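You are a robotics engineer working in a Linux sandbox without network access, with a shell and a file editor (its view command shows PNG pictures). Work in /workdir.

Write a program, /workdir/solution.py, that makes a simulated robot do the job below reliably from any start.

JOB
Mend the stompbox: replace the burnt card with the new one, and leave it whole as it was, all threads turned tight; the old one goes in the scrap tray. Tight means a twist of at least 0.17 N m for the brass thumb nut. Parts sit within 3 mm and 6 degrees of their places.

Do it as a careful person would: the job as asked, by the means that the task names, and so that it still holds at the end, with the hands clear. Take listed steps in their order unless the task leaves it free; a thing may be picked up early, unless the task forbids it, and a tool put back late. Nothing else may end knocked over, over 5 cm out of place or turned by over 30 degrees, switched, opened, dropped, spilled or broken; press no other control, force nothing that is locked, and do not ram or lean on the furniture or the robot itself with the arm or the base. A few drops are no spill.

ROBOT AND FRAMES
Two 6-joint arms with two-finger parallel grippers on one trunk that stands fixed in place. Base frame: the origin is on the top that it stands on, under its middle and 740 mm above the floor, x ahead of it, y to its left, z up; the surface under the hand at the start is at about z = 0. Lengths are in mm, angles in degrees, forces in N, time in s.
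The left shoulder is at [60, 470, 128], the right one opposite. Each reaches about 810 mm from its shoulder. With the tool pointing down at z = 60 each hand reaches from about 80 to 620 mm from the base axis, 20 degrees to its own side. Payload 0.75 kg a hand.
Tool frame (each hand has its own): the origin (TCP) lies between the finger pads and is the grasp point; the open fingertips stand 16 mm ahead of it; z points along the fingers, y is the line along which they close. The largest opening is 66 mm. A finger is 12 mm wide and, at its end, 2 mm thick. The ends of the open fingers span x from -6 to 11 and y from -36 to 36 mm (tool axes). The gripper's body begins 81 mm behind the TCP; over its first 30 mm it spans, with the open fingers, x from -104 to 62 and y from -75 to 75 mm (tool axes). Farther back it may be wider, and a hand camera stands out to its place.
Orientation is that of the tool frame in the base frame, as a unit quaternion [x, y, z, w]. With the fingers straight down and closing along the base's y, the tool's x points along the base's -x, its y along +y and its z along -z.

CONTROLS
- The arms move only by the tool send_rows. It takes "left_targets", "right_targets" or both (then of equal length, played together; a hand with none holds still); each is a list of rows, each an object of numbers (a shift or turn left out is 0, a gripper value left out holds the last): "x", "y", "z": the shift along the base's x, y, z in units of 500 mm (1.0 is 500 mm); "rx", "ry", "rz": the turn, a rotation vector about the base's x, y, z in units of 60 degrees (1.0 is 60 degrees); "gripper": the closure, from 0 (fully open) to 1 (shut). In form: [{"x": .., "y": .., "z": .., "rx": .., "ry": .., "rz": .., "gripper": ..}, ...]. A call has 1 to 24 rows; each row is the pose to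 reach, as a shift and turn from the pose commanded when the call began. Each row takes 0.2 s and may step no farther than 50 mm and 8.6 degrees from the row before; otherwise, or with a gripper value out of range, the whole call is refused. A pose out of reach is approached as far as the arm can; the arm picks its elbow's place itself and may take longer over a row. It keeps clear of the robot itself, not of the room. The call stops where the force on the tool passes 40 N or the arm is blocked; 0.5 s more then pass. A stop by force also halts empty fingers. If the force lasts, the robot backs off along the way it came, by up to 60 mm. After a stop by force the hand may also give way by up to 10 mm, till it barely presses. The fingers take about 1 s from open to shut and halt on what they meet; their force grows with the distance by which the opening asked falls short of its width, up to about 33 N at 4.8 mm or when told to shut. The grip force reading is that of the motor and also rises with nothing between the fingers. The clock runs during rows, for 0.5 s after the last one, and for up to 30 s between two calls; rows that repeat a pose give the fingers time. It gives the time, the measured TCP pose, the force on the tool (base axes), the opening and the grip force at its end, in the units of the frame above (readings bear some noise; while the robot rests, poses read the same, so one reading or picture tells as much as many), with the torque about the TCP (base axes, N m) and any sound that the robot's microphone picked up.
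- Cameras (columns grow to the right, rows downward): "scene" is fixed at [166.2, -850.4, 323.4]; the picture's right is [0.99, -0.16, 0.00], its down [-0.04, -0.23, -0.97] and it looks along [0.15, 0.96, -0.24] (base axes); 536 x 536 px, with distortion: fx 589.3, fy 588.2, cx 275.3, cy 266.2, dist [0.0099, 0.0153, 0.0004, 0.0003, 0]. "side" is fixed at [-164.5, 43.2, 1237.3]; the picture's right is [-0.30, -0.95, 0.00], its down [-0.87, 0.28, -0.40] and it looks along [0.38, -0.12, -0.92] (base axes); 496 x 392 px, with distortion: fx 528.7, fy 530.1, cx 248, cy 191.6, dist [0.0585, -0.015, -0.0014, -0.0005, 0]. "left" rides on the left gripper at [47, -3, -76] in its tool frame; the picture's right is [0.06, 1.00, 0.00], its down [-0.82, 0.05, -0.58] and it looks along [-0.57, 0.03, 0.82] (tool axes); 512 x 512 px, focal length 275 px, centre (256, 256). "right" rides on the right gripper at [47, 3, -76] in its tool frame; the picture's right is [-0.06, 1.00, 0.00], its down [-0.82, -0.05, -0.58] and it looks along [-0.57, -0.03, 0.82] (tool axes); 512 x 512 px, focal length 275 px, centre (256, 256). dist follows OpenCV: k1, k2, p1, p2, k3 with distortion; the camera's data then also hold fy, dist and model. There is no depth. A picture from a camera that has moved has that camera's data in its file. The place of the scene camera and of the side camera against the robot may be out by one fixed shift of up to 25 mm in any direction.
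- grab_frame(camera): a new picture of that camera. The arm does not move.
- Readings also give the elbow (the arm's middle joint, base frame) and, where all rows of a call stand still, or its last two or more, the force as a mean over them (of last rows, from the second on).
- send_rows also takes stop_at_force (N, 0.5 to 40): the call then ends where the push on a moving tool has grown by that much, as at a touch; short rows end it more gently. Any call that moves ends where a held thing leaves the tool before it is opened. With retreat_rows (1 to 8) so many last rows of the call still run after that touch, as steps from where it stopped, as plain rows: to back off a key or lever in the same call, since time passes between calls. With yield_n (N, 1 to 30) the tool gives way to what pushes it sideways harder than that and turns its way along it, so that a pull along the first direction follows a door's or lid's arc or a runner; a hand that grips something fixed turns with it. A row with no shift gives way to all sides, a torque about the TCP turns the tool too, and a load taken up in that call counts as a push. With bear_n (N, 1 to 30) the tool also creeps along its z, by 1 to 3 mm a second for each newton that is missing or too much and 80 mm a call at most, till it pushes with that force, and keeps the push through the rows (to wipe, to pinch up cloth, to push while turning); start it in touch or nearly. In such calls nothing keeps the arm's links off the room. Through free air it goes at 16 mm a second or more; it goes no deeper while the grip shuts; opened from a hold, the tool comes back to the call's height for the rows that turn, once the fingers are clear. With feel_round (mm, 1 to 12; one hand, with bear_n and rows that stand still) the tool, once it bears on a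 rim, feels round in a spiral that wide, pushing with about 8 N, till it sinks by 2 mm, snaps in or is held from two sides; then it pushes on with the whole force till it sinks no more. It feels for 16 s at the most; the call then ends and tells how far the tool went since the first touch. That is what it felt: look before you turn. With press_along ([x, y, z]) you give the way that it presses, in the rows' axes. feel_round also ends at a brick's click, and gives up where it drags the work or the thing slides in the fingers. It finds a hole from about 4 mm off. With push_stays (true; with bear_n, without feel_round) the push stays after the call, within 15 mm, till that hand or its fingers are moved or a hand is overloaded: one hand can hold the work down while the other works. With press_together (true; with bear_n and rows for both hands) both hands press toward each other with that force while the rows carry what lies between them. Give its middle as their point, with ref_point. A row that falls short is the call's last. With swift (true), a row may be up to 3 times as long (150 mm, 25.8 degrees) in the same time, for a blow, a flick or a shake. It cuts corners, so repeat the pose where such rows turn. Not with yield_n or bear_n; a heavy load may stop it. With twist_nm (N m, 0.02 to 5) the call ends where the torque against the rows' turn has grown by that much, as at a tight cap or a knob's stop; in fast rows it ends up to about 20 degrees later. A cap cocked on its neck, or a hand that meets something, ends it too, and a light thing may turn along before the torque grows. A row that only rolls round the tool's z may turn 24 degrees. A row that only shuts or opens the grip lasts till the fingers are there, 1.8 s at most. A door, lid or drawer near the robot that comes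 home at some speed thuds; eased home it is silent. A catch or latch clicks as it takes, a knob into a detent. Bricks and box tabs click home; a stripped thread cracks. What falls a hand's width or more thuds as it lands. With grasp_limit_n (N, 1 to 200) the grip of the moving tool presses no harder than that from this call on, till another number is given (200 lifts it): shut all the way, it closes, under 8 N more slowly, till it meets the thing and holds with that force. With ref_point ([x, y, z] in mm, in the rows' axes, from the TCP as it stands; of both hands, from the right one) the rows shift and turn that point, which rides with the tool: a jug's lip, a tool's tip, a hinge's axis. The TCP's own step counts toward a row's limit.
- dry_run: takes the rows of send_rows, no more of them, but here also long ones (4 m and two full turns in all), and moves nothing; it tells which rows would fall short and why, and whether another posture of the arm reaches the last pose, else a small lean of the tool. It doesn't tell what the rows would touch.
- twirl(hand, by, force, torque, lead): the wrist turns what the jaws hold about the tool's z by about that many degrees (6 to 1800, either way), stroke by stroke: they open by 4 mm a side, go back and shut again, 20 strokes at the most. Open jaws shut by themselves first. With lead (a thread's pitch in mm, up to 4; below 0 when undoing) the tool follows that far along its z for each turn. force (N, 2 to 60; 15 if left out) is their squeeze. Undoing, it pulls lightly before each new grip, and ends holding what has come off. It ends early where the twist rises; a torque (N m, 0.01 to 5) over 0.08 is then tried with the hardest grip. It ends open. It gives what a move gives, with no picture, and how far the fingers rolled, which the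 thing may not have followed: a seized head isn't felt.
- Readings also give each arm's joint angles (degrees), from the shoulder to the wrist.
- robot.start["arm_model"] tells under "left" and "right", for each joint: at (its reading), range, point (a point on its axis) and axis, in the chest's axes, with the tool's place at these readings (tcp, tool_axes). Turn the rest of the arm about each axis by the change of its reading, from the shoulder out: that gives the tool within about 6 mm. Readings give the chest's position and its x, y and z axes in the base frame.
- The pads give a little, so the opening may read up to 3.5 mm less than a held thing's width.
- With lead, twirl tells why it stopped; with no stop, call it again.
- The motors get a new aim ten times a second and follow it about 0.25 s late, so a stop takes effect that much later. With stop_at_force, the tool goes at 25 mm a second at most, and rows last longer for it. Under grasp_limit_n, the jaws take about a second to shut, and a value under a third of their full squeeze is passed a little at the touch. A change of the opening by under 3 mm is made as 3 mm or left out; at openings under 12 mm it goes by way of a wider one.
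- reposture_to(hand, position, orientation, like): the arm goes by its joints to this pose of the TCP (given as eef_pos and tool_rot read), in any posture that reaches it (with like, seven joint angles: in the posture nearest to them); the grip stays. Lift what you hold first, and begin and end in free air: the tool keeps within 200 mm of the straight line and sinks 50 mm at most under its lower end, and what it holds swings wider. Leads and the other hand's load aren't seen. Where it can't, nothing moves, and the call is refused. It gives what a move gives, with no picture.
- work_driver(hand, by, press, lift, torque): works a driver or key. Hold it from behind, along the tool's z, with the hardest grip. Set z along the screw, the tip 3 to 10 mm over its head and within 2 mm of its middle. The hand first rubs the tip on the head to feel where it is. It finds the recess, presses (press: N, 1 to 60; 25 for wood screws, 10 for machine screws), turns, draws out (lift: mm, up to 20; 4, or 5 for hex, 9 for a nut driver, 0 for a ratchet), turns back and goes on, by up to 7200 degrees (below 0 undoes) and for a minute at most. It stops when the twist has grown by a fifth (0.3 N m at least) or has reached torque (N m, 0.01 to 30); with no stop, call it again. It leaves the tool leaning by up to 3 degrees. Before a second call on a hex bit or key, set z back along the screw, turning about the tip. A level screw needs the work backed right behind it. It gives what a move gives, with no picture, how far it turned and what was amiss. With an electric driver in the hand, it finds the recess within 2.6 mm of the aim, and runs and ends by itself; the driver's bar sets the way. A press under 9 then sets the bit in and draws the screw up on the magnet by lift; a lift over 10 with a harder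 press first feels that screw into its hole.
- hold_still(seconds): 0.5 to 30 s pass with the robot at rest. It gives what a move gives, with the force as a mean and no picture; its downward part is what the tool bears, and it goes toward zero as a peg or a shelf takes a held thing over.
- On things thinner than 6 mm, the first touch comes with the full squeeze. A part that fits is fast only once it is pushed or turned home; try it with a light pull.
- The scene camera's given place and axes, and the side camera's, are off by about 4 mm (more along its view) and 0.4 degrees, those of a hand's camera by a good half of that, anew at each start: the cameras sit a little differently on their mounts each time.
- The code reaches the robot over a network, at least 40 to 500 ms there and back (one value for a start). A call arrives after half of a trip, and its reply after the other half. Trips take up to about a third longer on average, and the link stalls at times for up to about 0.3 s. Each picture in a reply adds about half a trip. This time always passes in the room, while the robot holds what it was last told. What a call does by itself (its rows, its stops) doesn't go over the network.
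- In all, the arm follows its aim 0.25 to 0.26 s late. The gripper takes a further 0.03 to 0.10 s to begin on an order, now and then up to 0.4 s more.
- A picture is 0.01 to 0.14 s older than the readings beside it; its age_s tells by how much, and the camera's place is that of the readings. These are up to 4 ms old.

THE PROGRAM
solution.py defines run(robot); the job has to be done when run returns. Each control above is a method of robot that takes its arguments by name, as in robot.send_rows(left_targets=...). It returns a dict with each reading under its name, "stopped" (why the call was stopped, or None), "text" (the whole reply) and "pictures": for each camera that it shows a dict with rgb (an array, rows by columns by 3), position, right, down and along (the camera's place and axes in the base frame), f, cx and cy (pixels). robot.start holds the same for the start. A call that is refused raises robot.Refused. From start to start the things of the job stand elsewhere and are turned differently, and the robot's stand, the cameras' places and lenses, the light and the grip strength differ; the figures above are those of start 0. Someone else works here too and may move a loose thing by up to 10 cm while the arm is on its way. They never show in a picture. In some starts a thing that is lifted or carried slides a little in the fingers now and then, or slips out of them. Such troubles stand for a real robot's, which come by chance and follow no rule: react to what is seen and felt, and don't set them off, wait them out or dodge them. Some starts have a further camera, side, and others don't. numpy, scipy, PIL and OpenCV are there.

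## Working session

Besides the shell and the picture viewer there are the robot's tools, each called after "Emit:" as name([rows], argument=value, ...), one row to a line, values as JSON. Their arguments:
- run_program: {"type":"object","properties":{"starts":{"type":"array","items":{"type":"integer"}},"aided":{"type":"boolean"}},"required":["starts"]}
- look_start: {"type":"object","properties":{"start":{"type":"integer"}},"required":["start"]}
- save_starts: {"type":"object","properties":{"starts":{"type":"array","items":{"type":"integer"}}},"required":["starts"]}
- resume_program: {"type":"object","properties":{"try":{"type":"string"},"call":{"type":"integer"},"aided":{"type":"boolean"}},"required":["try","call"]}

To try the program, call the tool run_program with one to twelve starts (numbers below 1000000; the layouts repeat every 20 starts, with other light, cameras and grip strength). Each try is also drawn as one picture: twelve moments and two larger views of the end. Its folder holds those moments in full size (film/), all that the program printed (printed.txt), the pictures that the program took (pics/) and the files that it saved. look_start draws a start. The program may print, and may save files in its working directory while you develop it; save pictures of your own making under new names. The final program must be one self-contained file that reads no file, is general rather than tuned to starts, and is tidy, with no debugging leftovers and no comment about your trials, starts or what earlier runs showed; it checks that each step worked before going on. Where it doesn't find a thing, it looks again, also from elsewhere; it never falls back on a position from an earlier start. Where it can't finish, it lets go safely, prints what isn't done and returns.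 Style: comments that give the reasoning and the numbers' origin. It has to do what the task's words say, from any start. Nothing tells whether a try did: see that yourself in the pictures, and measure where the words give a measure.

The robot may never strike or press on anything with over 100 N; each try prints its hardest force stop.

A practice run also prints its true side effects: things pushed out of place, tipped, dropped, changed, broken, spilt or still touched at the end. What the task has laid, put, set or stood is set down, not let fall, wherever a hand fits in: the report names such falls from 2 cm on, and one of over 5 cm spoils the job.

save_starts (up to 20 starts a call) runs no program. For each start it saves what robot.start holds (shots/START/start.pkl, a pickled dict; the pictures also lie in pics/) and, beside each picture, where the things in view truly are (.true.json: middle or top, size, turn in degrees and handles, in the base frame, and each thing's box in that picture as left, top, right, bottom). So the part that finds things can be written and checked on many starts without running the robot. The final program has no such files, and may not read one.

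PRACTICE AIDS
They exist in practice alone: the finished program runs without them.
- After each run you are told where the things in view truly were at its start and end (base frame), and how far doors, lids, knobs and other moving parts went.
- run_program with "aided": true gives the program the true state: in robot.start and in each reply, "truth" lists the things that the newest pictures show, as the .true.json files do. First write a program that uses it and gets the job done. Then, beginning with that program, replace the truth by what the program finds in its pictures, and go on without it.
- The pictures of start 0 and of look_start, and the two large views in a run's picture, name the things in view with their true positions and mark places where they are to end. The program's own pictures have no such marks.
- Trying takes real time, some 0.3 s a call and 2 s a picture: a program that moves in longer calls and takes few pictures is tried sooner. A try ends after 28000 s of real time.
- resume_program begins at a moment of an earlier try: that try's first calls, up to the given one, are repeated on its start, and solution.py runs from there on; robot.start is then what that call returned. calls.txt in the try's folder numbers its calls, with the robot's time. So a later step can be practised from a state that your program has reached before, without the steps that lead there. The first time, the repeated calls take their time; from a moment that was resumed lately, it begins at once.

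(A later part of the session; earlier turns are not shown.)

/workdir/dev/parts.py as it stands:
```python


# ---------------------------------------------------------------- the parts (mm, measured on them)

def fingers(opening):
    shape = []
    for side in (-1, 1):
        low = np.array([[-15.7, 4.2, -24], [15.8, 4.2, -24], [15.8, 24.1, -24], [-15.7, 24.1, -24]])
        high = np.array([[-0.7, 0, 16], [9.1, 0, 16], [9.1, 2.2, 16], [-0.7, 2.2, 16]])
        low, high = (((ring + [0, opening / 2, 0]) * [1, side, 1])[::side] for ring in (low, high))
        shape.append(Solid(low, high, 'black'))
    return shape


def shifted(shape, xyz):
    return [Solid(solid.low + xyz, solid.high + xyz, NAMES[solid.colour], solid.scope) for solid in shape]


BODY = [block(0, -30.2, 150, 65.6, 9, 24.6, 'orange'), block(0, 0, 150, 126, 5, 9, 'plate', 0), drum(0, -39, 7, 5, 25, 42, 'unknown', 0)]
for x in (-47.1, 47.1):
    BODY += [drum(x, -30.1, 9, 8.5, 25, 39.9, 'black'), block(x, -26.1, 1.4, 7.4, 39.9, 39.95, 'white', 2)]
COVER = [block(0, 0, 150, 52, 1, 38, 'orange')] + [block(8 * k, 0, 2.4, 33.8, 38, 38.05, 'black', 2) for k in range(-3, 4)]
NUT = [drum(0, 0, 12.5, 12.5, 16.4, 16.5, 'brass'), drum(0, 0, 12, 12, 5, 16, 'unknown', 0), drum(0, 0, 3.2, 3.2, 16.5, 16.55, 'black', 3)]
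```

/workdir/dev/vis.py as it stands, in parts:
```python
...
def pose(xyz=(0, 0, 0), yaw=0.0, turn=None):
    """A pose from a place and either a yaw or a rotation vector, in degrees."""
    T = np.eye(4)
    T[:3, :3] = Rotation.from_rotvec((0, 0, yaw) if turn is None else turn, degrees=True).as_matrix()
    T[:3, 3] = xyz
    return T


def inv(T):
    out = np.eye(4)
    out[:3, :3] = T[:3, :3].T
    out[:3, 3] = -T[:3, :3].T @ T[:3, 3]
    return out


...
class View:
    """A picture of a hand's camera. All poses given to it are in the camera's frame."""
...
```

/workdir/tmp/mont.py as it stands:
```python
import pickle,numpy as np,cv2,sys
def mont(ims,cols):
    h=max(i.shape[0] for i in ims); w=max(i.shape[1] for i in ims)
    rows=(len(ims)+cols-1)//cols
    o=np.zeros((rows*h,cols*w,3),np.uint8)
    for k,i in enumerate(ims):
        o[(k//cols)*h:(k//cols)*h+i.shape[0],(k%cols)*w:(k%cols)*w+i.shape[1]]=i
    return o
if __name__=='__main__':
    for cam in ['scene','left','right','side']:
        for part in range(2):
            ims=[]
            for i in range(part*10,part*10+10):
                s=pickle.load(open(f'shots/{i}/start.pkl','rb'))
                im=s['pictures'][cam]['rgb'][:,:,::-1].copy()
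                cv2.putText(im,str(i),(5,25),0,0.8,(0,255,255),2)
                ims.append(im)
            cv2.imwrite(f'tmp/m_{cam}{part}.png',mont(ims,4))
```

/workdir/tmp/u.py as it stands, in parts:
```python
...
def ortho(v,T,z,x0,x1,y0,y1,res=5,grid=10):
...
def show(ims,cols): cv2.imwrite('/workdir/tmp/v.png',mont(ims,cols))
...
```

```bash
cd /workdir; cat dev/rec.py dev/ex.py dev/e16.py; cat tmp/u.py tmp/vl.py tmp/calls.py
```

```text
import pickle, os, time
np.set_printoptions(suppress=True,linewidth=200,precision=2)
class Rec:
    """Dev only: logs all calls, and can replay the first calls of an earlier try."""
    def __init__(self,robot,replay=None,upto=0):
        self.robot=robot; self.Refused=robot.Refused
        self.calls=[('start',{},robot.start)]
        if replay: self.calls=pickle.load(open('/workdir/runs/%s/calls.pkl'%replay,'rb'))[:upto+1]
        self.start=self.calls[0][2]; self.k=1
    def __getattr__(self,name):
        def call(**kw):
            if self.k<len(self.calls):
                n,a,r=self.calls[self.k]; self.k+=1
                assert n==name,(self.k-1,n,name)
                return r
            r=getattr(self.robot,name)(**kw)
            self.calls.append((name,kw,r)); self.k+=1
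            return r
        return call
    def save(self): pickle.dump(self.calls,open('calls.pkl','wb'))
def roll(H,by,rise=0,rate=22,grips=(),hold=1,pre=0,**kw):
    n=int(np.ceil(abs(by)/rate))
    aims=[H.aim]*pre+[pose((0,0,rise*k/n))@H.aim@pose(yaw=by*k/n) for k in range(1,n+1)]
    return H.send(aims+[aims[-1]]*hold,grips,**kw)
def grip(H,w,**kw):
    return H.send([H.aim],{0:w},**kw)
def rep(H,tag,names=('stompbox','brass thumb nut')):
    r=H.reply; s=H.side
    say(H.robot.k-1,tag,r['stopped'] or '',H.read[:3,3],'f',r[s+'_ft_force'],'tq %.2f'%(np.array(r[s+'_torque'])@H.read[:3,2]),'w',H.width,r[s+'_finger_force'],'q6 %.1f'%H.joints[5],'lag %.2f'%(H.solve(H.aim,H.joints)-H.joints)[5],{k:v for k,v in r.items() if not k.startswith(('left_','right_','chest','left joints','right joints')) and k not in('t','text','stopped','truth','pictures')} or '',' '.join('%d,%d,%d/%d/%d'%(*t['centre'],t['yaw'],t['tilt']) for t in r.get('truth',[]) if t['name'] in names and 'centre' in t))
def up(H,dz,**kw):
    return H.move(pose((0,0,dz))@H.read,**kw)
def lower(H,z,tag='lower'):
    T=H.read.copy(); T[2,3]=z+3
    H.move(T,step=15)
    for k in range(8):
        T[2,3]-=2
        H.move(T,learn=False); rep(H,tag)
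        if H.read[2,3]>T[2,3]+1.5: break
def unscrew(H,W,x,a):
    def at(x,y,z,a=90): return W@pose((x,y,z),a)@DOWN
    H.go(at(x,33,100,a),grip=36); W=H.find(SHUT,SP,W,'box',12,(0,20,40))
    H.go(at(x,33,86,a),tol=0.6); W=H.find(SHUT,SP,W,'over nut',0,(0,20,40))
    H.go(at(x,33,71.5,a),tol=0.6,step=10); W=H.find(SHUT,SP,W,'at nut',0,(0,20,40))
    rep(H,'at')
    roll(H,150-H.sense*H.joints[5])
    for k in range(8):
        if k: roll(H,300,pre=1,grips={0:36})
        roll(H,-300,pre=1,grips={0:0}); rep(H,'turn %d'%k)
    return W
def park_nut(H,xy):
    z=H.read[2,3]
    up(H,20,step=5); rep(H,'lifted'); H.look('lifted')
    up(H,30)
    H.go(pose((*xy,120)  )@DOWN); H.look('carried')
    H.go(pose((*xy,45)  )@DOWN); 
    lower(H,z-53-3); H.look('down')
    grip(H,40); H.look('open'); up(H,30); H.look('above'); up(H,60); H.look('above2'); rep(H,'done')
STIFF=np.array([43,265,227,10,117,10])
def bear(H,T,force,rows=3,**kw):
    q=H.solve(T,H.joints); J=H.forward(q)[1]
    dq=np.degrees(np.degrees(J[2])/1000*force/STIFF)
    A=H.forward(q+H.band(q)[0]+dq)[0]
    ch=between(H.aim,A)
    return H.send(H.spaced([moved_by(H.aim,ch*k/rows) for k in range(1,rows+1)]+[A]),**kw)
def run(robot):
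  robot=Rec(robot,'019_start9',200)
  try:
    L=Hand(robot,'left'); R=Hand(robot,'right')
    W=thing(robot.start,'stompbox')
    R.go(pose((250,-330,200))@DOWN)
    def at(x,y,z,a=90): return W@pose((x,y,z),a)@DOWN
    L.go(at(0,20,130)); W=L.find(WHOLE,SP,W,'box',24,(0,20,40))
    W=unscrew(L,W,-56,90)
    park_nut(L,(130,180))
    L.go(pose((200,300,200))@DOWN,grip=66)
    WL=W
    R.go(at(0,20,130)); W=R.find(WHOLE,SP,W,'box',24,(0,20,40))
    W=unscrew(R,W,56,90)
    park_nut(R,(130,-180))
    R.go(pose((200,-300,200))@DOWN,grip=66)
    W=WL
    L.go(at(0,33,120)); W=L.find(SHUT,SP,W,'box',24,(0,20,40))
    for a in (90,135,180):
        L.go(at(0,33,110,a)); W=L.find(SHUT,SP,W,'box',12,(0,20,40))
    say('end',robot.k-1)
    N=('stompbox','stompbox cover','burnt card')
    L.go(at(0,33,75,180),tol=0.6); W=L.find(SHUT,SP,W,'box',0,(0,20,40))
    L.go(at(0,33,47,180),tol=0.6,step=10); L.look('at cover'); rep(L,'at cover',N)
    grip(L,0); rep(L,'grip',N); L.look('grip')
    z0=L.read[2,3]
    for k in range(4):
        up(L,15,step=5); L.look('lift'); rep(L,'lift',N)
    up(L,20)
    L.go(pose((200,330,120))@DOWN); L.look('carried')
    L.go(pose((200,330,60))@DOWN); lower(L,z0-9-3); L.look('cover down'); grip(L,66); up(L,40); L.look('cover above'); up(L,40); L.look('cover above'); rep(L,'done',N)
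    OPEN=BODY
    for x,y,z,a in ((0,33,120,180),(0,33,90,180),(0,33,75,180),(0,33,90,90),(0,10,75,90),(-56,33,80,90),(0,33,90,0),(0,50,80,-45),(0,50,80,225)):
        L.go(at(x,y,z,a)); L.look('inside'); LOG[-1]['T']=inv(L.tool()@L.mount)@W; 
    rep(L,'inside',N); say([t for t in L.reply['truth'] if t['name'] in N])
    say('end',robot.k-1)
    L.go(at(0,35,80,180),grip=32,tol=0.6); L.look('over card')
    L.go(at(0,35,38,180),tol=0.6,step=10); L.look('at card'); rep(L,'at card',N)
    grip(L,0); rep(L,'grip',N); L.look('grip')
    T0=L.read.copy()
    P=W@pose((0,33,12))
    for ang in range(2,26,2):
        T=P@pose(turn=(-ang,0,0))@inv(P)@T0
        bear(L,T,5); rep(L,'tilt %d'%ang,('stompbox','burnt card')); say('      ',L.reply['left_torque'],between(T,L.read))
        if 'heard' in L.reply: break
    L.look('tilted')
    L.move(pose((0,0,15))@T0,step=5); rep(L,'up',('stompbox','burnt card'))
    L.move(pose((0,0,70))@T0,step=10); rep(L,'up',('stompbox','burnt card')); L.look('lifted')
    L.go(pose((250,250,200))@DOWN)
    for x,y,z,a in ((0,33,120,180),(0,33,90,180),(0,33,60,180),(0,33,90,90),(0,33,70,90),(0,10,75,90),(-30,33,80,90),(0,33,90,0),(0,50,80,45),(0,50,80,135)):
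        R.go(at(x,y,z,a)); R.look('inside'); LOG[-1]['T']=inv(R.tool()@R.mount)@W; 
    say('end',robot.k-1)
    R.go(pose((300,-200,220))@DOWN)
    def rp(H,T):
        r=robot.reposture_to(hand=H.side,position=T[:3,3].tolist(),orientation=Rotation.from_matrix(T[:3,:3]).as_quat().tolist(),like=H.reply[H.side+'_joint angles']); H.note(r); H.aim=T
    TL=pose((300,60,230),turn=(-80,0,0))@DOWN
    rp(L,TL); 
    for d,dx,dz,a in ((110,0,0,0),(75,0,0,0),(60,0,0,0),(70,30,0,0),(70,-40,0,0),(70,0,-40,90),(70,0,30,90)):
        T=pose((300+dx,60-d,220+dz),turn=(80,0,0))@DOWN@pose(yaw=a)
        if d==110: rp(R,T)
        else: say(R.move(T))
        R.look('under'); LOG[-1]['other']=L.read.copy(); say(tr(LOG[-1],'burnt card'))
  finally:
    pickle.dump(LOG,open('log.pkl','wb')); robot.save()
import sys,pickle
sys.path[:0]=['/workdir/tmp','/workdir/dev']
from vis import *
from mont import mont
np.set_printoptions(suppress=True,linewidth=200,precision=2)
def draw(v,fits,sc=2,crop=None,tag=''):
    im=cv2.resize(v.rgb[:,:,::-1],None,fx=sc,fy=sc,interpolation=cv2.INTER_CUBIC)
    for F in fits:
        if not hasattr(F,'dbg'): continue
        pts,n,found,trust,miss,good=F.dbg
        at=(v.pixels(apply(F.T,pts))+0.5)*sc-0.5
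        for a,g in zip(at,good):
            cv2.circle(im,(int(a[0]*16),int(a[1]*16)),14,(0,255,0) if g else (255,0,255),-1,cv2.LINE_AA,4)
    if crop: im=im[int(crop[1]*sc):int(crop[3]*sc),int(crop[0]*sc):int(crop[2]*sc)].copy()
    cv2.putText(im,tag,(5,18),0,0.55,(0,255,255),2)
    return im
def ortho(v,T,z,x0,x1,y0,y1,res=5,grid=10):
    xs=np.arange(x0*res,x1*res+1)/res; ys=np.arange(y1*res,y0*res-1,-1)/res
    X,Y=np.meshgrid(xs,ys); P=np.dstack([X,Y,np.full_like(X,z)])
    px=v.pixels(apply(T,P)).astype(np.float32)
    im=cv2.remap(v.rgb[:,:,::-1].copy(),px[...,0],px[...,1],cv2.INTER_CUBIC)
    if grid:
        for x in np.arange(np.ceil(x0/grid)*grid,x1+.1,grid):
            for y in np.arange(np.ceil(y0/grid)*grid,y1+.1,grid):
                cv2.drawMarker(im,(int((x-x0)*res),int((y1-y)*res)),(0,255,255) if x==0 or y==0 else (255,255,0),cv2.MARKER_CROSS,5,1)
    return im
def show(ims,cols): cv2.imwrite('/workdir/tmp/v.png',mont(ims,cols))
def plot(series,w=520,h=200,title='',line=True):
    im=np.full((h,w,3),255,np.uint8)
    xs=np.concatenate([np.asarray(s[0],float) for s in series]); ys=np.concatenate([np.asarray(s[1],float) for s in series])
    x0,x1,y0,y1=xs.min(),xs.max()+1e-9,ys.min(),ys.max()+1e-9
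    def m(x,y): return (int(45+(x-x0)/(x1-x0)*(w-55)),int(h-18-(y-y0)/(y1-y0)*(h-30)))
    if y0<0<y1: cv2.line(im,m(x0,0),m(x1,0),(200,200,200))
    if x0<0<x1: cv2.line(im,m(0,y0),m(0,y1),(200,200,200))
    for s,c in zip(series,[(200,0,0),(0,120,255),(0,160,0),(0,0,200),(0,0,0),(200,0,200)]):
        P=[m(x,y) for x,y in zip(*s)]
        for i,p in enumerate(P):
            cv2.circle(im,p,2,c,-1)
            if line and i: cv2.line(im,P[i-1],p,c,1,cv2.LINE_AA)
    for t,p in((f'{y1:.2f}',(0,12)),(f'{y0:.2f}',(0,h-18)),(f'{x0:.2f}',(40,h-3)),(f'{x1:.2f}',(w-50,h-3)),(title,(w//2-40,12))): cv2.putText(im,t,p,0,0.4,(0,0,0),1)
    return im
def jac(am,q,chest):
    T=np.eye(4); ax=[];pt=[]
    for j in range(7):
        a=np.array(am['axis'][j]); p=np.array(am['point'][j])+chest
        if j==2: continue
        ax.append(T[:3,:3]@a); pt.append(apply(T,p))
        T=T@pose(p,turn=a*(q[j]-am['at'][j]))@pose(-p)
    tcp=apply(T,np.array(am['tcp'])+chest)
    return np.array([np.r_[np.cross(a,tcp-p)*np.pi/180,a] for a,p in zip(ax,pt)]).T,tcp
from scipy.optimize import least_squares
def ba(build,P,free,obs,rounds=3,reaches=(3,2),pivot=(0,0,0),fixpose=False,slack=(8,8,8,4,4,4)):
    """obs: list of dict(v=View,T=pose,others=[], arg=None)"""
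    P=dict(P)
    for r in range(rounds):
        H=np.zeros((len(free),len(free))); g=np.zeros(len(free)); rs=[]
        for o in obs:
            v=o['v']; B=(lambda Q: build(Q,o['arg'])) if 'arg' in o else build
            shape=B(P)
            F=v.fit(shape,o['T'],o.get('others',()),reaches=reaches,pivot=pivot,slack=o.get('slack',slack)); o['T']=F.T; o['F']=F
            if not hasattr(F,'dbg'): continue
            pts,n,found,trust,miss,good=F.dbg
            A=np.vstack([s.starts for s in shape]); Bb=np.vstack([s.ends for s in shape]); d=Bb-A
            t=np.clip(((pts[:,None]-A)*d).sum(2)/(d*d).sum(1),0,1)
            k=norm(A+t[...,None]*d-pts[:,None],axis=2).argmin(1); t=t[np.arange(len(k)),k][:,None]
            def res(sh,T):
                A=np.vstack([s.starts for s in sh]); Bb=np.vstack([s.ends for s in sh])
                return ((found-v.pixels(apply(T,A[k]*(1-t)+Bb[k]*t)))*n).sum(1)
            r0=res(shape,F.T); rs.append(r0[good])
            Jp=np.array([(r0-res(B({**P,f:P[f]+0.01}),F.T))/0.01 for f in free]).T
            Jt=np.array([(r0-res(shape,F.T@pose(e[:3],turn=e[3:])))/0.01 for e in np.eye(6)*0.01]).T
            w=trust/(1+(r0/max(0.5,reaches[-1]/2.5))**2)**2
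            Htt=Jt.T@(Jt*w[:,None])+np.diag(2.25/np.array(o.get('slack',slack),float)**2); Htp=Jt.T@(Jp*w[:,None]); K=np.linalg.solve(Htt,Htp)
            H+=Jp.T@(Jp*w[:,None])-Htp.T@K; g+=Jp.T@(w*r0)-K.T@(Jt.T@(w*r0))
        H+=np.eye(len(free))*0.5
        dx=np.linalg.solve(H,g)
        for f,x in zip(free,dx): P[f]+=x
    sd=np.sqrt(np.diag(np.linalg.inv(H)))
    print('rms %.3f'%np.concatenate(rs).std(),'share %.2f'%np.mean([o['F'].share for o in obs]),' '.join(f'{f}={P[f]:.2f}({s:.2f})' for f,s in zip(free,sd)))
    return P
def multi(v,shape,T,pivot,others=(),d=7,**kw):
    Fs=[v.fit(shape,T@pose((dx,dy,0)),others,reaches=(12,8,4,2),pivot=pivot,**kw) for dx,dy in ((0,0),(d,0),(-d,0),(0,d),(0,-d))]
    return max(Fs,key=lambda F:F.share)
def truth(e,name):
    t=[t for t in e['truth'] if t['name']==name and 'centre' in t][0]
    return pose((*t['centre'][:2],0),t['yaw'])
def mount(h):
    s=1 if h=='left' else -1
    M=pose((47,-3*s,-76)); A=np.array([[0.058*s,0.998,0],[-0.8175,0.048*s,-0.5745],[-0.5737,0.033*s,0.8184]]).T
    u,_,vt=np.linalg.svd(A); M[:3,:3]=u@vt; return M
import pickle,sys,cv2,numpy as np
sys.path.insert(0,'/workdir/tmp')
from mont import mont
log=pickle.load(open(sys.argv[1],'rb'))
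idx=eval(sys.argv[2]); cols=int(sys.argv[3]); sc=float(sys.argv[4]) if len(sys.argv)>4 else 1
ims=[]
for i in idx:
    im=log[i]['pic']['rgb'][:,:,::-1].copy()
    if len(sys.argv)>5:
        x0,y0,x1,y1=eval(sys.argv[5]); im=im[y0:y1,x0:x1]
    im=cv2.resize(im,None,fx=sc,fy=sc,interpolation=cv2.INTER_CUBIC if sc>=1 else cv2.INTER_AREA)
    cv2.putText(im,f"{i} {log[i]['tag']}",(5,18),0,0.55,(0,255,255),2)
    ims.append(im)
cv2.imwrite('/workdir/tmp/v.png',mont(ims,cols))
import pickle,sys,numpy as np
c=pickle.load(open(f'runs/{sys.argv[1]}/calls.pkl','rb'))
for i in eval(sys.argv[2]):
    n,kw,r=c[i]
    if n=='grab_frame': continue
    s='left' if 'left_targets' in kw or kw.get('hand')=='left' else 'right'
    rows=kw.get(s+'_targets',[{}]); row=rows[-1]
    print(i,n[:4],s[0],len(rows),np.round(np.array([row.get(k,0) for k in ('x','y','z','rx','ry','rz')])*([500]*3+[60]*3)).tolist(),r['t'],r[s+'_eef_pos'],r[s+'_joint angles'],r[s+'_grip_width'],{k:v for k,v in r.items() if not k.startswith(('left_','right_','chest','stops so')) and k not in('t','text','stopped','truth','pictures')})
```

```bash
cd /workdir; cat tmp/t15.py; echo ------; cat tmp/t16.py; echo -----; cat tmp/t17.py; echo ----; cat tmp/t11.py; python tmp/t11.py; cat shots/9/pics/*left.true.json | head -c 3000; ls shots/9 shots/9/pics
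```

```text
from u import *
import vis
exec(open('/workdir/dev/parts.py').read())
log=pickle.load(open('/workdir/runs/020_start9/log.pkl','rb'))
ins=[e for e in log if e['tag']=='inside']
def body(P): 
    s=[block(0,(P['y0']+P['y1'])/2,P['L'],P['y1']-P['y0'],9,P['top'],'orange'), block(0,0,150,126,5,9,'plate',0), drum(0,-39,7,5,25,42,'unknown',0)]
    for x in (-P['kx'],P['kx']): s+=[drum(x,P['ky'],9,8.5,25,39.9,'black'),block(x,P['ky']+4,1.4,7.4,39.9,39.95,'white',2)]
    return s
def build(P):
    s=body(P); y=P['sy']; x=P['sx']; h=P['sh']
    for sg in (-1,1):
        s+=[block(x,y+sg*(P['iw']+P['w'])/2,P['il']+2*P['w'],P['w'],9,h,'cream',2),block(x+sg*(P['il']+P['w'])/2,y,P['w'],P['iw'],9,h,'cream',2)]
        s+=[drum(sg*56,33,3,3,9,57,'unknown',0)]
    s+=[block(0,P['wy'],P['wl'],P['ww'],9,9.05,'steel',2)]
    return s
P=dict(y0=-63,y1=2.6,L=150,top=24.6,kx=47.1,ky=-30.1,sx=0,sy=33,sh=14,il=50,iw=10.5,w=2.4,wy=11,wl=66,ww=2.5)
obs=[]
for e in ins[9:]:
    v=View(e['pic']); oth=[(fingers(e['w']),inv(e['mount']))]
    T,sc=v.search(swatches(BODY,10,dict(orange=120,black=50,table=100)),e['T'],24,8,3)
    F=v.fit(BODY,T,oth,reaches=(14,10,6,3,2),pivot=(0,0,25))
    F2=v.fit(build(P),F.T,oth,reaches=(4,3,2),pivot=(0,0,25))
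    print('%.2f %.2f'%(F.share,F2.share),F2.count,F2.spread); obs.append(dict(v=v,T=F2.T,others=oth))
P=ba(build,P,['sx','sy','sh','il','iw','w','wy','wl','ww'],obs,4)
P=ba(build,P,['sx','sy','sh','il','iw','w','wy','wl','ww','y1','top','ky'],obs,4)
pickle.dump([o['T'] for o in obs],open('sockT.pkl','wb'))
show([draw(o['v'],[o['F']],2,(100,0,420,300)) for o in [obs[k] for k in (1,3,4,7)]],2)
------
exec(open('t15.py').read().split("P=ba(")[0].replace("print('%.2f","#").replace("""s+=[block(x,y+sg*(P['iw']+P['w'])/2,P['il']+2*P['w'],P['w'],9,h,'cream',2),block(x+sg*(P['il']+P['w'])/2,y,P['w'],P['iw'],9,h,'cream',2)]""",
"""s+=[block(x,y+sg*(P['iw']+P['w'])/2,P['il']+2*P['w'],P['w'],h-1.2,h,'cream',2),block(x+sg*(P['il']+P['w'])/2,y,P['w'],P['iw'],h-1.2,h,'cream',2)]""").replace("# %.2f'%(F.share,F2.share),F2.count,F2.spread); ",""))
P.update(il=52,iw=11.8,sh=15,wy=11,ww=3.1)
P=ba(build,P,['sx','sy','sh','il','iw','w','wy','wl','ww'],obs,5)
o=obs[2]; 
ims=[ortho(o['v'],o['T'],P['sh'],-35,35,18,48,9,0) for o in (obs[2],obs[4],obs[6],obs[8])]
ims=[(255*(i/255.)**0.8).astype(np.uint8) for i in ims]
show(ims,2)
-----
from u import *
exec(open('/workdir/dev/parts.py').read())
log=pickle.load(open('/workdir/runs/003_start3/log.pkl','rb'))
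def card(P,burnt=False):
    z=P['z']
    s=[block(0,0,P['L'],P['W'],z-1.6,z,'burnt' if burnt else 'green'),block(0,P['wy'],P['wl'],P['ww'],z,z+.05,'white',2),
       block(0,P['ty'],P['tl'],P['tw'],z,P['th'],'unknown' if burnt else 'steel',4)]
    if not burnt: s+=[block(0,P['ty'],P['yl'],P['tw']+.4,z+1,P['th']+.2,'yellow',3),drum(P['ox'],P['oy'],P['or'],P['or'],z,P['oh'],'orange',3)]
    s+=[drum(P['bx'],y,P['br'],P['br'],z,P['bh'],'blue',3) for y in (P['by0'],P['by1'])]
    return s
def board(P): return [block(P['px'],P['py'],P['pl'],P['pw'],0,P['ph'],'wood')]
P=dict(z=18.6,L=70,W=36,wy=-15.5,wl=66,ww=3.6,ty=2,tl=22,tw=18,th=35,yl=9,ox=28,oy=9,oh=25,bx=-28,by0=-2,by1=10,br=3.5,bh=27,px=0,py=-12,pl=130,pw=120,ph=9); P['or']=3.5
build=lambda P: card(P)+board(P)
obs=[]
for e in log[16:20]:
    v=View(e['pic']); oth=[(fingers(e['w']),inv(mount('left')))]
    W=truth(e,'new card'); print([ (t['name'],t['centre'],t['size']) for t in e['truth'] if t['name'] in('new card','spares board')][:2])
    T,sc=v.search(swatches(card(P),6,dict(green=120,white=30,yellow=30,table=100)),inv(v.read)@W,24,8,2)
    F=v.fit(card(P),T,oth+[(board(P),T)],reaches=(10,6,3,2),pivot=(0,0,20))
    F2=v.fit(build(P),F.T,oth,reaches=(10,6,4,3,2),pivot=(0,0,20))
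    print('%.2f %.2f'%(F.share,F2.share),F2.count,F2.spread); obs.append(dict(v=v,T=F2.T,others=oth))
P=ba(build,P,['px','py','pl','pw'],obs,3,reaches=(8,5,3))
P=ba(build,P,[k for k in P if k not in('L','W','th','ph')],obs,5)
pickle.dump(P,open('cardP.pkl','wb'))
show([draw(o['v'],[o['F']],2,(100,0,420,300)) for o in obs],2)
----
import pickle,glob,json,numpy as np
for k in range(20):
    T={}
    for f in glob.glob(f'shots/{k}/pics/*.true.json'):
        j=json.load(open(f)); j=j if isinstance(j,list) else j.get('things',j)
        for t in j:
            if 'centre' in t: T[t['name']]=t
    b=T['stompbox']; a=np.radians(b['yaw']); R=np.array([[np.cos(a),-np.sin(a)],[np.sin(a),np.cos(a)]])
    P=lambda x,y: np.array(b['centre'][:2])+R@[x,y]
    d=lambda p: '%3d/%3d'%(np.hypot(p[0]-60,p[1]-470),np.hypot(p[0]-60,p[1]+470))
    g=lambda n: (T[n]['centre'][:2],d(T[n]['centre'])) if n in T else None
    print(k,b['centre'][:2],b['yaw'],'nuts',d(P(-56,33)),d(P(56,33)),'sock',d(P(0,33)),'card',g('new card'),'tray',g('scrap tray'),'leaf',T.get('stompbox leaflet',{}).get('centre'),T.get('stompbox leaflet',{}).get('yaw'))
0 [238.0, -70.0] -42.0 nuts 503/488 603/456 sock 552/469 card ([344.0, 157.0], '422/688') tray ([361.0, -273.0], '801/359') leaf [633.0, -27.0, 133.0] -85.0
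1 [396.0, 21.0] -98.0 nuts 547/659 623/562 sock 584/610 card ([353.0, 229.0], '379/757') tray ([348.0, -203.0], '732/392') leaf [616.0, 0.0, 133.0] -80.0
2 [190.0, -7.0] -94.0 nuts 455/542 558/434 sock 506/488 card ([308.0, 237.0], '340/749') tray ([313.0, -199.0], '715/370') leaf [591.0, -22.0, 133.0] -87.0
3 [282.0, 59.0] -70.0 nuts 418/637 527/558 sock 473/596 card ([246.0, 276.0], '268/768') tray ([261.0, -188.0], '688/346') leaf [533.0, 42.0, 133.0] -93.0
4 [163.0, 19.0] -55.0 nuts 398/562 504/489 sock 451/524 card ([300.0, 208.0], '355/719') tray ([313.0, -190.0], '706/377') leaf [562.0, -13.0, 133.0] -78.0
5 [205.0, 20.0] -148.0 nuts 495/534 520/447 sock 504/489 card ([355.0, 235.0], '377/764') tray ([345.0, -234.0], '759/370') leaf [618.0, 18.0, 133.0] -79.0
6 [356.0, -21.0] -66.0 nuts 523/596 633/539 sock 578/565 card ([309.0, 230.0], '345/742') tray ([290.0, -231.0], '737/331') leaf [575.0, 3.0, 133.0] -92.0
7 [179.0, 66.0] -59.0 nuts 359/612 469/534 sock 414/572 card ([263.0, 258.0], '293/755') tray ([242.0, -181.0], '675/341') leaf [521.0, 31.0, 133.0] -94.0
8 [344.0, 72.0] -139.0 nuts 519/654 529/547 sock 521/600 card ([303.0, 274.0], '312/782') tray ([292.0, -156.0], '667/390') leaf [573.0, 29.0, 133.0] -91.0
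9 [239.0, 29.0] -125.0 nuts 477/577 534/467 sock 503/522 card ([360.0, 213.0], '395/745') tray ([360.0, -227.0], '758/386') leaf [649.0, -9.0, 133.0] -93.0
10 [217.0, -1.0] -97.0 nuts 463/556 561/448 sock 511/502 card ([308.0, 236.0], '340/748') tray ([292.0, -204.0], '712/352') leaf [573.0, 27.0, 133.0] -96.0
11 [340.0, -27.0] -66.0 nuts 519/583 629/524 sock 574/551 card ([305.0, 166.0], '390/681') tray ([312.0, -237.0], '750/343') leaf [590.0, -42.0, 133.0] -84.0
12 [391.0, -18.0] -97.0 nuts 572/625 653/530 sock 611/577 card ([362.0, 165.0], '429/703') tray ([361.0, -231.0], '762/384') leaf [614.0, -67.0, 133.0] -93.0
13 [359.0, 25.0] -61.0 nuts 484/635 595/582 sock 539/607 card ([306.0, 229.0], '344/741') tray ([313.0, -226.0], '740/351') leaf [590.0, -29.0, 133.0] -96.0
14 [229.0, 8.0] -158.0 nuts 526/523 529/445 sock 524/482 card ([303.0, 211.0], '355/723') tray ([306.0, -233.0], '744/341') leaf [575.0, -10.0, 133.0] -95.0
15 [312.0, 25.0] -122.0 nuts 517/609 568/497 sock 540/553 card ([296.0, 227.0], '338/735') tray ([295.0, -219.0], '727/343') leaf [563.0, 24.0, 133.0] -92.0
16 [186.0, 14.0] -52.0 nuts 408/560 514/496 sock 461/526 card ([294.0, 211.0], '349/720') tray ([307.0, -187.0], '701/375') leaf [573.0, 17.0, 133.0] -78.0
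17 [184.0, 3.0] -38.0 nuts 418/542 511/501 sock 464/519 card ([297.0, 223.0], '342/732') tray ([294.0, -209.0], '718/350') leaf [561.0, -31.0, 133.0] -105.0
18 [223.0, -3.0] -142.0 nuts 517/527 551/429 sock 531/477 card ([306.0, 227.0], '345/739') tray ([313.0, -223.0], '737/353') leaf [566.0, 28.0, 133.0] -89.0
19 [270.0, -26.0] -105.0 nuts 518/552 603/444 sock 559/498 card ([312.0, 208.0], '363/723') tray ([285.0, -206.0], '712/346') leaf [565.0, -8.0, 133.0] -89.0
{"time_s": 0.0, "things": [{"name": "stompbox", "centre": [239.0, 29.0, 29.0], "size": [156.0, 126.0, 57.0], "yaw": -125.0, "tilt": 0, "foot_top_z": [0.0, 57.0], "box": [119, 0, 208, 112]}, {"name": "stompbox cover", "centre": [266.0, 10.0, 28.0], "size": [150.0, 52.0, 38.0], "yaw": -125.0, "tilt": 0, "foot_top_z": [9.0, 47.0], "box": [0, 0, 177, 116]}, {"name": "new card", "centre": [360.0, 213.0, 22.0], "size": [70.0, 36.0, 26.0], "yaw": -87.0, "tilt": 0, "foot_top_z": [9.0, 35.0], "box": [281, 129, 356, 169]}, {"name": "brass thumb nut", "centre": [299.0, 55.0, 55.0], "size": [25.0, 25.0, 17.0], "yaw": -125.0, "tilt": 0, "foot_top_z": [47.0, 64.0], "box": [99, 42, 144, 90]}, {"name": "brass thumb nut", "centre": [234.0, -36.0, 55.0], "size": [25.0, 25.0, 17.0], "yaw": -125.0, "tilt": 0, "foot_top_z": [47.0, 64.0]}, {"name": "scrap tray", "top": [360.0, -227.0, 4.0], "size": [128.0, 98.0], "yaw": -89.0}, {"name": "spares board", "centre": [348.0, 212.0, 8.0], "size": [130.0, 120.0, 15.0], "yaw": -87.0, "tilt": 0, "foot_top_z": [0.0, 16.0], "box": [249, 59, 399, 194]}, {"name": "scrap tray", "centre": [360.0, -227.0, 13.0], "size": [140.0, 110.0, 25.0], "yaw": -89.0, "tilt": 0, "foot_top_z": [0.0, 25.0]}, {"name": "stompbox leaflet", "centre": [649.0, -9.0, 133.0], "size": [420.0, 193.0, 265.0], "yaw": -93.0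, "tilt": 0, "foot_top_z": [0.0, 265.0], "box": [0, 287, 299, 512]}, {"name": "red synth plug", "centre": [320.0, 455.0, 7.0], "size": [14.0, 14.0, 70.0], "yaw": -90.0, "tilt": 90, "foot_top_z": [0.0, 14.0]}, {"name": "blue synth plug", "centre": [320.0, -456.0, 7.0], "size": [14.0, 14.0, 70.0], "yaw": -90.0, "tilt": 90, "foot_top_z": [0.0, 14.0]}, {"name": "red synth plug", "centre": [320.0, 480.0, 7.0], "size": [14.0, 14.0, 70.0], "yaw": -90.0, "tilt": 90, "foot_top_z": [0.0, 14.0]}, {"name": "blue synth plug", "centre": [320.0, -481.0, 7.0], "size": [14.0, 14.0, 70.0], "yaw": -90.0, "tilt": 90, "foot_top_z": [0.0, 14.0]}, {"name": "red synth lead", "centre": [436.0, 468.0, 2.0], "corners": [[511.0, 455.0, 2.0], [511.0, 480.0, 2.0], [353.0, 480.0, 7.0], [353.0, 455.0, 7.0]], "top_z": 7.0, "box": [465, 173, 512, 250]}, {"name": "blue synth lead", "centre": [436.0, -468.0, 2.0], "corners": [[504.0, -480.0, 2.0], [505.0, -454.0, 2.0], [353.0, -456.0, 7.0], [353.0, -481.0, 7.0]], "top_z": 7.0}, {"name": "yellow synth plug", "centre": [320.0, 502.0, 7.0], "size": [14.0, 14.0, 70.0], "yaw": -90.0, "tilt": 90, "foot_top_z": [0.0, 14.0]}]}shots/9:
pics
start.pkl

shots/9/pics:
000_left.json
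000_left.png
000_left.true.json
000_right.json
000_right.png
000_right.true.json
000_scene.json
000_scene.png
000_scene.true.json
000_side.json
000_side.png
000_side.true.json
```

View /workdir/start0/pics/000_side.png

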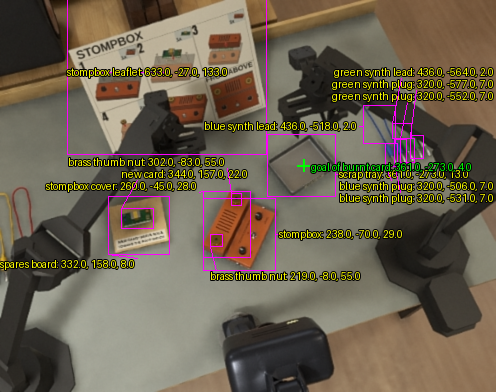

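```bash
cd /workdir; python - <<'E'
import pickle,cv2,numpy as np,sys
sys.path.insert(0,'tmp')
from mont import mont
log=pickle.load(open('runs/003_start3/log.pkl','rb'))
print([(i,e['tag']) for i,e in enumerate(log)])
ims=[]
for k in (3,12):
    im=cv2.imread(f'shots/{k}/pics/000_left.png'); ims.append(cv2.resize(cv2.rotate(im,cv2.ROTATE_180),None,fx=1.5,fy=1.5,interpolation=cv2.INTER_CUBIC))
cv2.imwrite('tmp/v.png',mont(ims,2))
E
```

```text
[(0, '(0, 50, 200, 0)'), (1, '(0, 33, 150, 0)'), (2, '(0, 33, 110, 0)'), (3, '(-56, 33, 110, 0)'), (4, '(-56, 33, 90, 0)'), (5, '(56, 33, 90, 0)'), (6, '(56, 33, 110, 0)'), (7, '(56, 33, 110, 30)'), (8, '(56, 33, 110, -30)'), (9, '(56, 33, 110, -60)'), (10, '(0, 33, 110, -90)'), (11, '(0, 33, 110, 60)'), (12, '(0, 33, 110, 90)'), (13, '(0, -20, 110, 0)'), (14, '(0, 33, 200, 0)'), (15, 'card(200, 0)'), (16, 'card(110, 0)'), (17, 'card(70, 0)'), (18, 'card(70, 90)'), (19, 'card(70, -90)'), (20, 'card(200, 0)'), (21, '(0, 50, 200, 0)'), (22, '(0, 33, 150, 0)'), (23, '(0, 33, 110, 0)'), (24, '(-56, 33, 110, 0)'), (25, '(-56, 33, 90, 0)'), (26, '(56, 33, 90, 0)'), (27, '(56, 33, 110, 0)'), (28, '(56, 33, 110, 30)'), (29, '(56, 33, 110, -30)'), (30, '(56, 33, 110, -60)'), (31, '(0, 33, 110, -90)'), (32, '(0, 33, 110, 60)'), (33, '(0, 33, 110, 90)'), (34, '(0, -20, 110, 0)'), (35, '(0, 33, 200, 0)')]
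```

View /workdir/tmp/v.png

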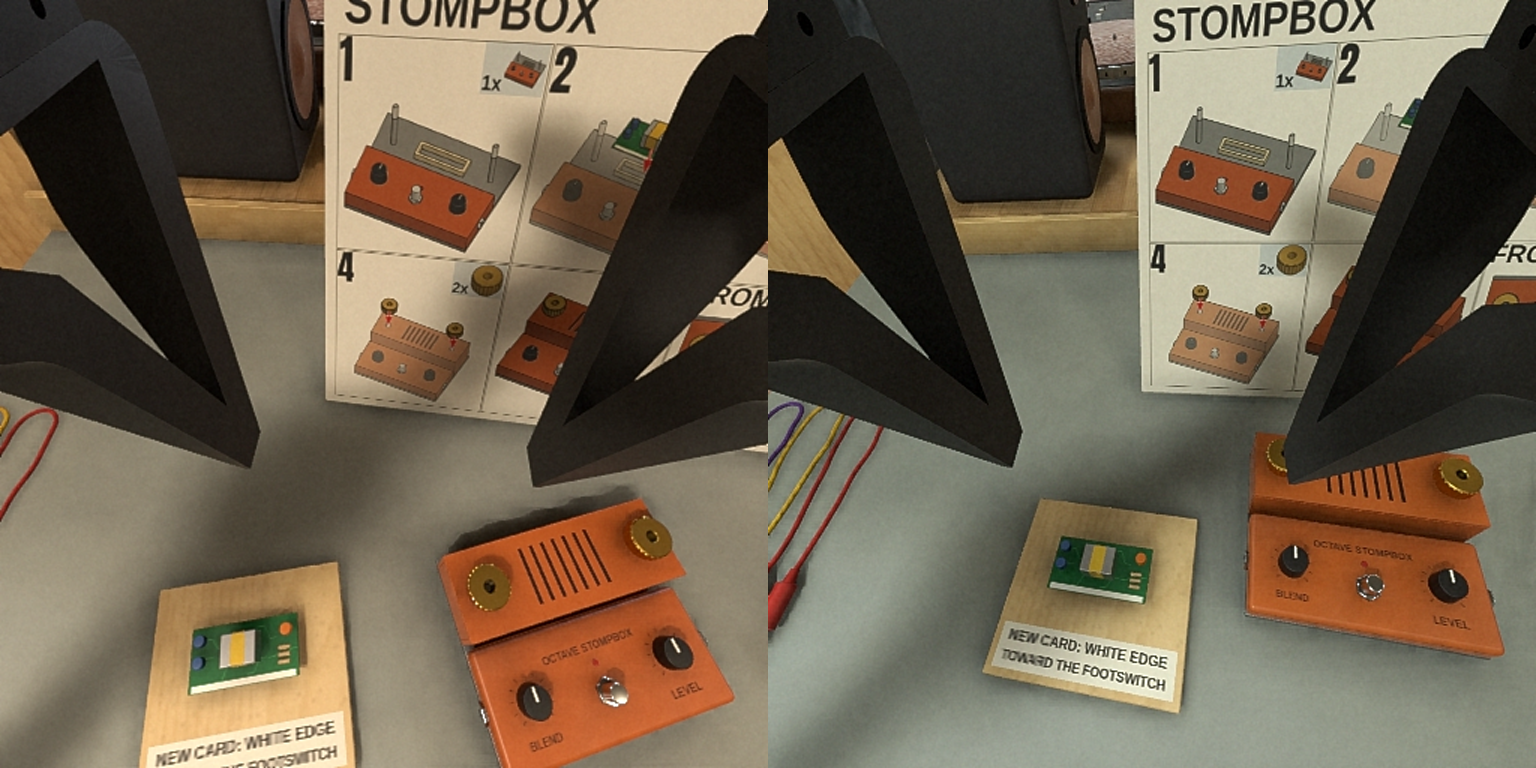

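```bash
cd /workdir/tmp; cat > t18.py <<'E'
from u import *
import json
ims=[]
for k in range(20):
    s=pickle.load(open(f'../shots/{k}/start.pkl','rb'))
    v=View(s['pictures']['right'])
    j=json.load(open(f'../shots/{k}/pics/000_right.true.json'))['things']
    t=[t for t in j if t['name']=='scrap tray' and 'centre' in t]
    print(k,s['left_eef_pos'],s['right_eef_pos'],[(u['name'],u['yaw']) for u in json.load(open(f'../shots/{k}/pics/000_left.true.json'))['things'] if u['name'] in('new card','spares board')])
    if not t: continue
    t=t[0]; W=pose((*t['centre'][:2],0),t['yaw'])
    ims.append(ortho(v,inv(v.read)@W,25,-110,110,-100,100,1.4,0))
show(ims,5)
E
python t18.py
```

```text
0 [349.5, 42.1, 216.1] [328.0, -259.3, 263.0] [('new card', -94.0), ('spares board', -94.0)]
1 [372.6, 188.7, 217.5] [325.4, -134.7, 246.3] [('new card', -91.0), ('spares board', -91.0)]
2 [317.0, 156.6, 218.4] [314.6, -158.7, 218.5] [('new card', -54.0), ('spares board', -54.0)]
3 [302.7, 184.3, 264.4] [346.9, -55.3, 215.6] [('new card', -76.0), ('spares board', -76.0)]
4 [349.3, 229.4, 218.5] [334.4, -107.5, 217.2] [('new card', -97.0), ('spares board', -97.0)]
5 [332.9, 116.9, 217.7] [314.9, -159.7, 265.9] [('new card', -96.0), ('spares board', -96.0)]
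6 [339.2, 95.8, 217.5] [316.4, -156.6, 273.3] [('new card', -79.0), ('spares board', -79.0)]
7 [326.7, 261.4, 272.9] [346.5, -58.7, 236.5] [('new card', -85.0), ('spares board', -85.0)]
8 [303.0, 182.9, 274.7] [274.4, -86.9, 277.5] [('new card', -109.0), ('spares board', -109.0)]
9 [328.7, 127.5, 217.3] [326.0, -133.1, 218.0] [('new card', -87.0), ('spares board', -87.0)]
10 [331.7, 122.3, 244.5] [327.7, -128.3, 217.8] [('new card', -102.0), ('spares board', -102.0)]
11 [328.5, 130.4, 250.1] [299.8, -186.3, 259.2] [('new card', -115.0), ('spares board', -115.0)]
12 [334.8, 111.5, 254.7] [324.6, -135.8, 217.2] [('new card', -96.0), ('spares board', -96.0)]
13 [325.2, 136.9, 217.8] [263.4, -117.4, 275.6] [('new card', -81.0), ('spares board', -81.0)]
14 [327.7, 130.9, 217.8] [311.5, -165.2, 242.0] [('new card', -83.0), ('spares board', -83.0)]
15 [315.7, 161.1, 282.7] [333.9, -110.5, 217.5] [('new card', -98.0), ('spares board', -98.0)]
16 [294.7, 196.0, 258.0] [330.0, -123.3, 263.5] [('new card', -88.0), ('spares board', -88.0)]
17 [366.9, 199.5, 217.5] [324.2, -137.2, 217.8] [('new card', -97.0), ('spares board', -97.0)]
18 [324.9, 137.3, 217.2] [326.8, -130.8, 218.1] [('new card', -80.0), ('spares board', -80.0)]
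19 [341.0, 90.6, 216.9] [349.8, -227.1, 218.9] [('new card', -118.0), ('spares board', -118.0)]
```

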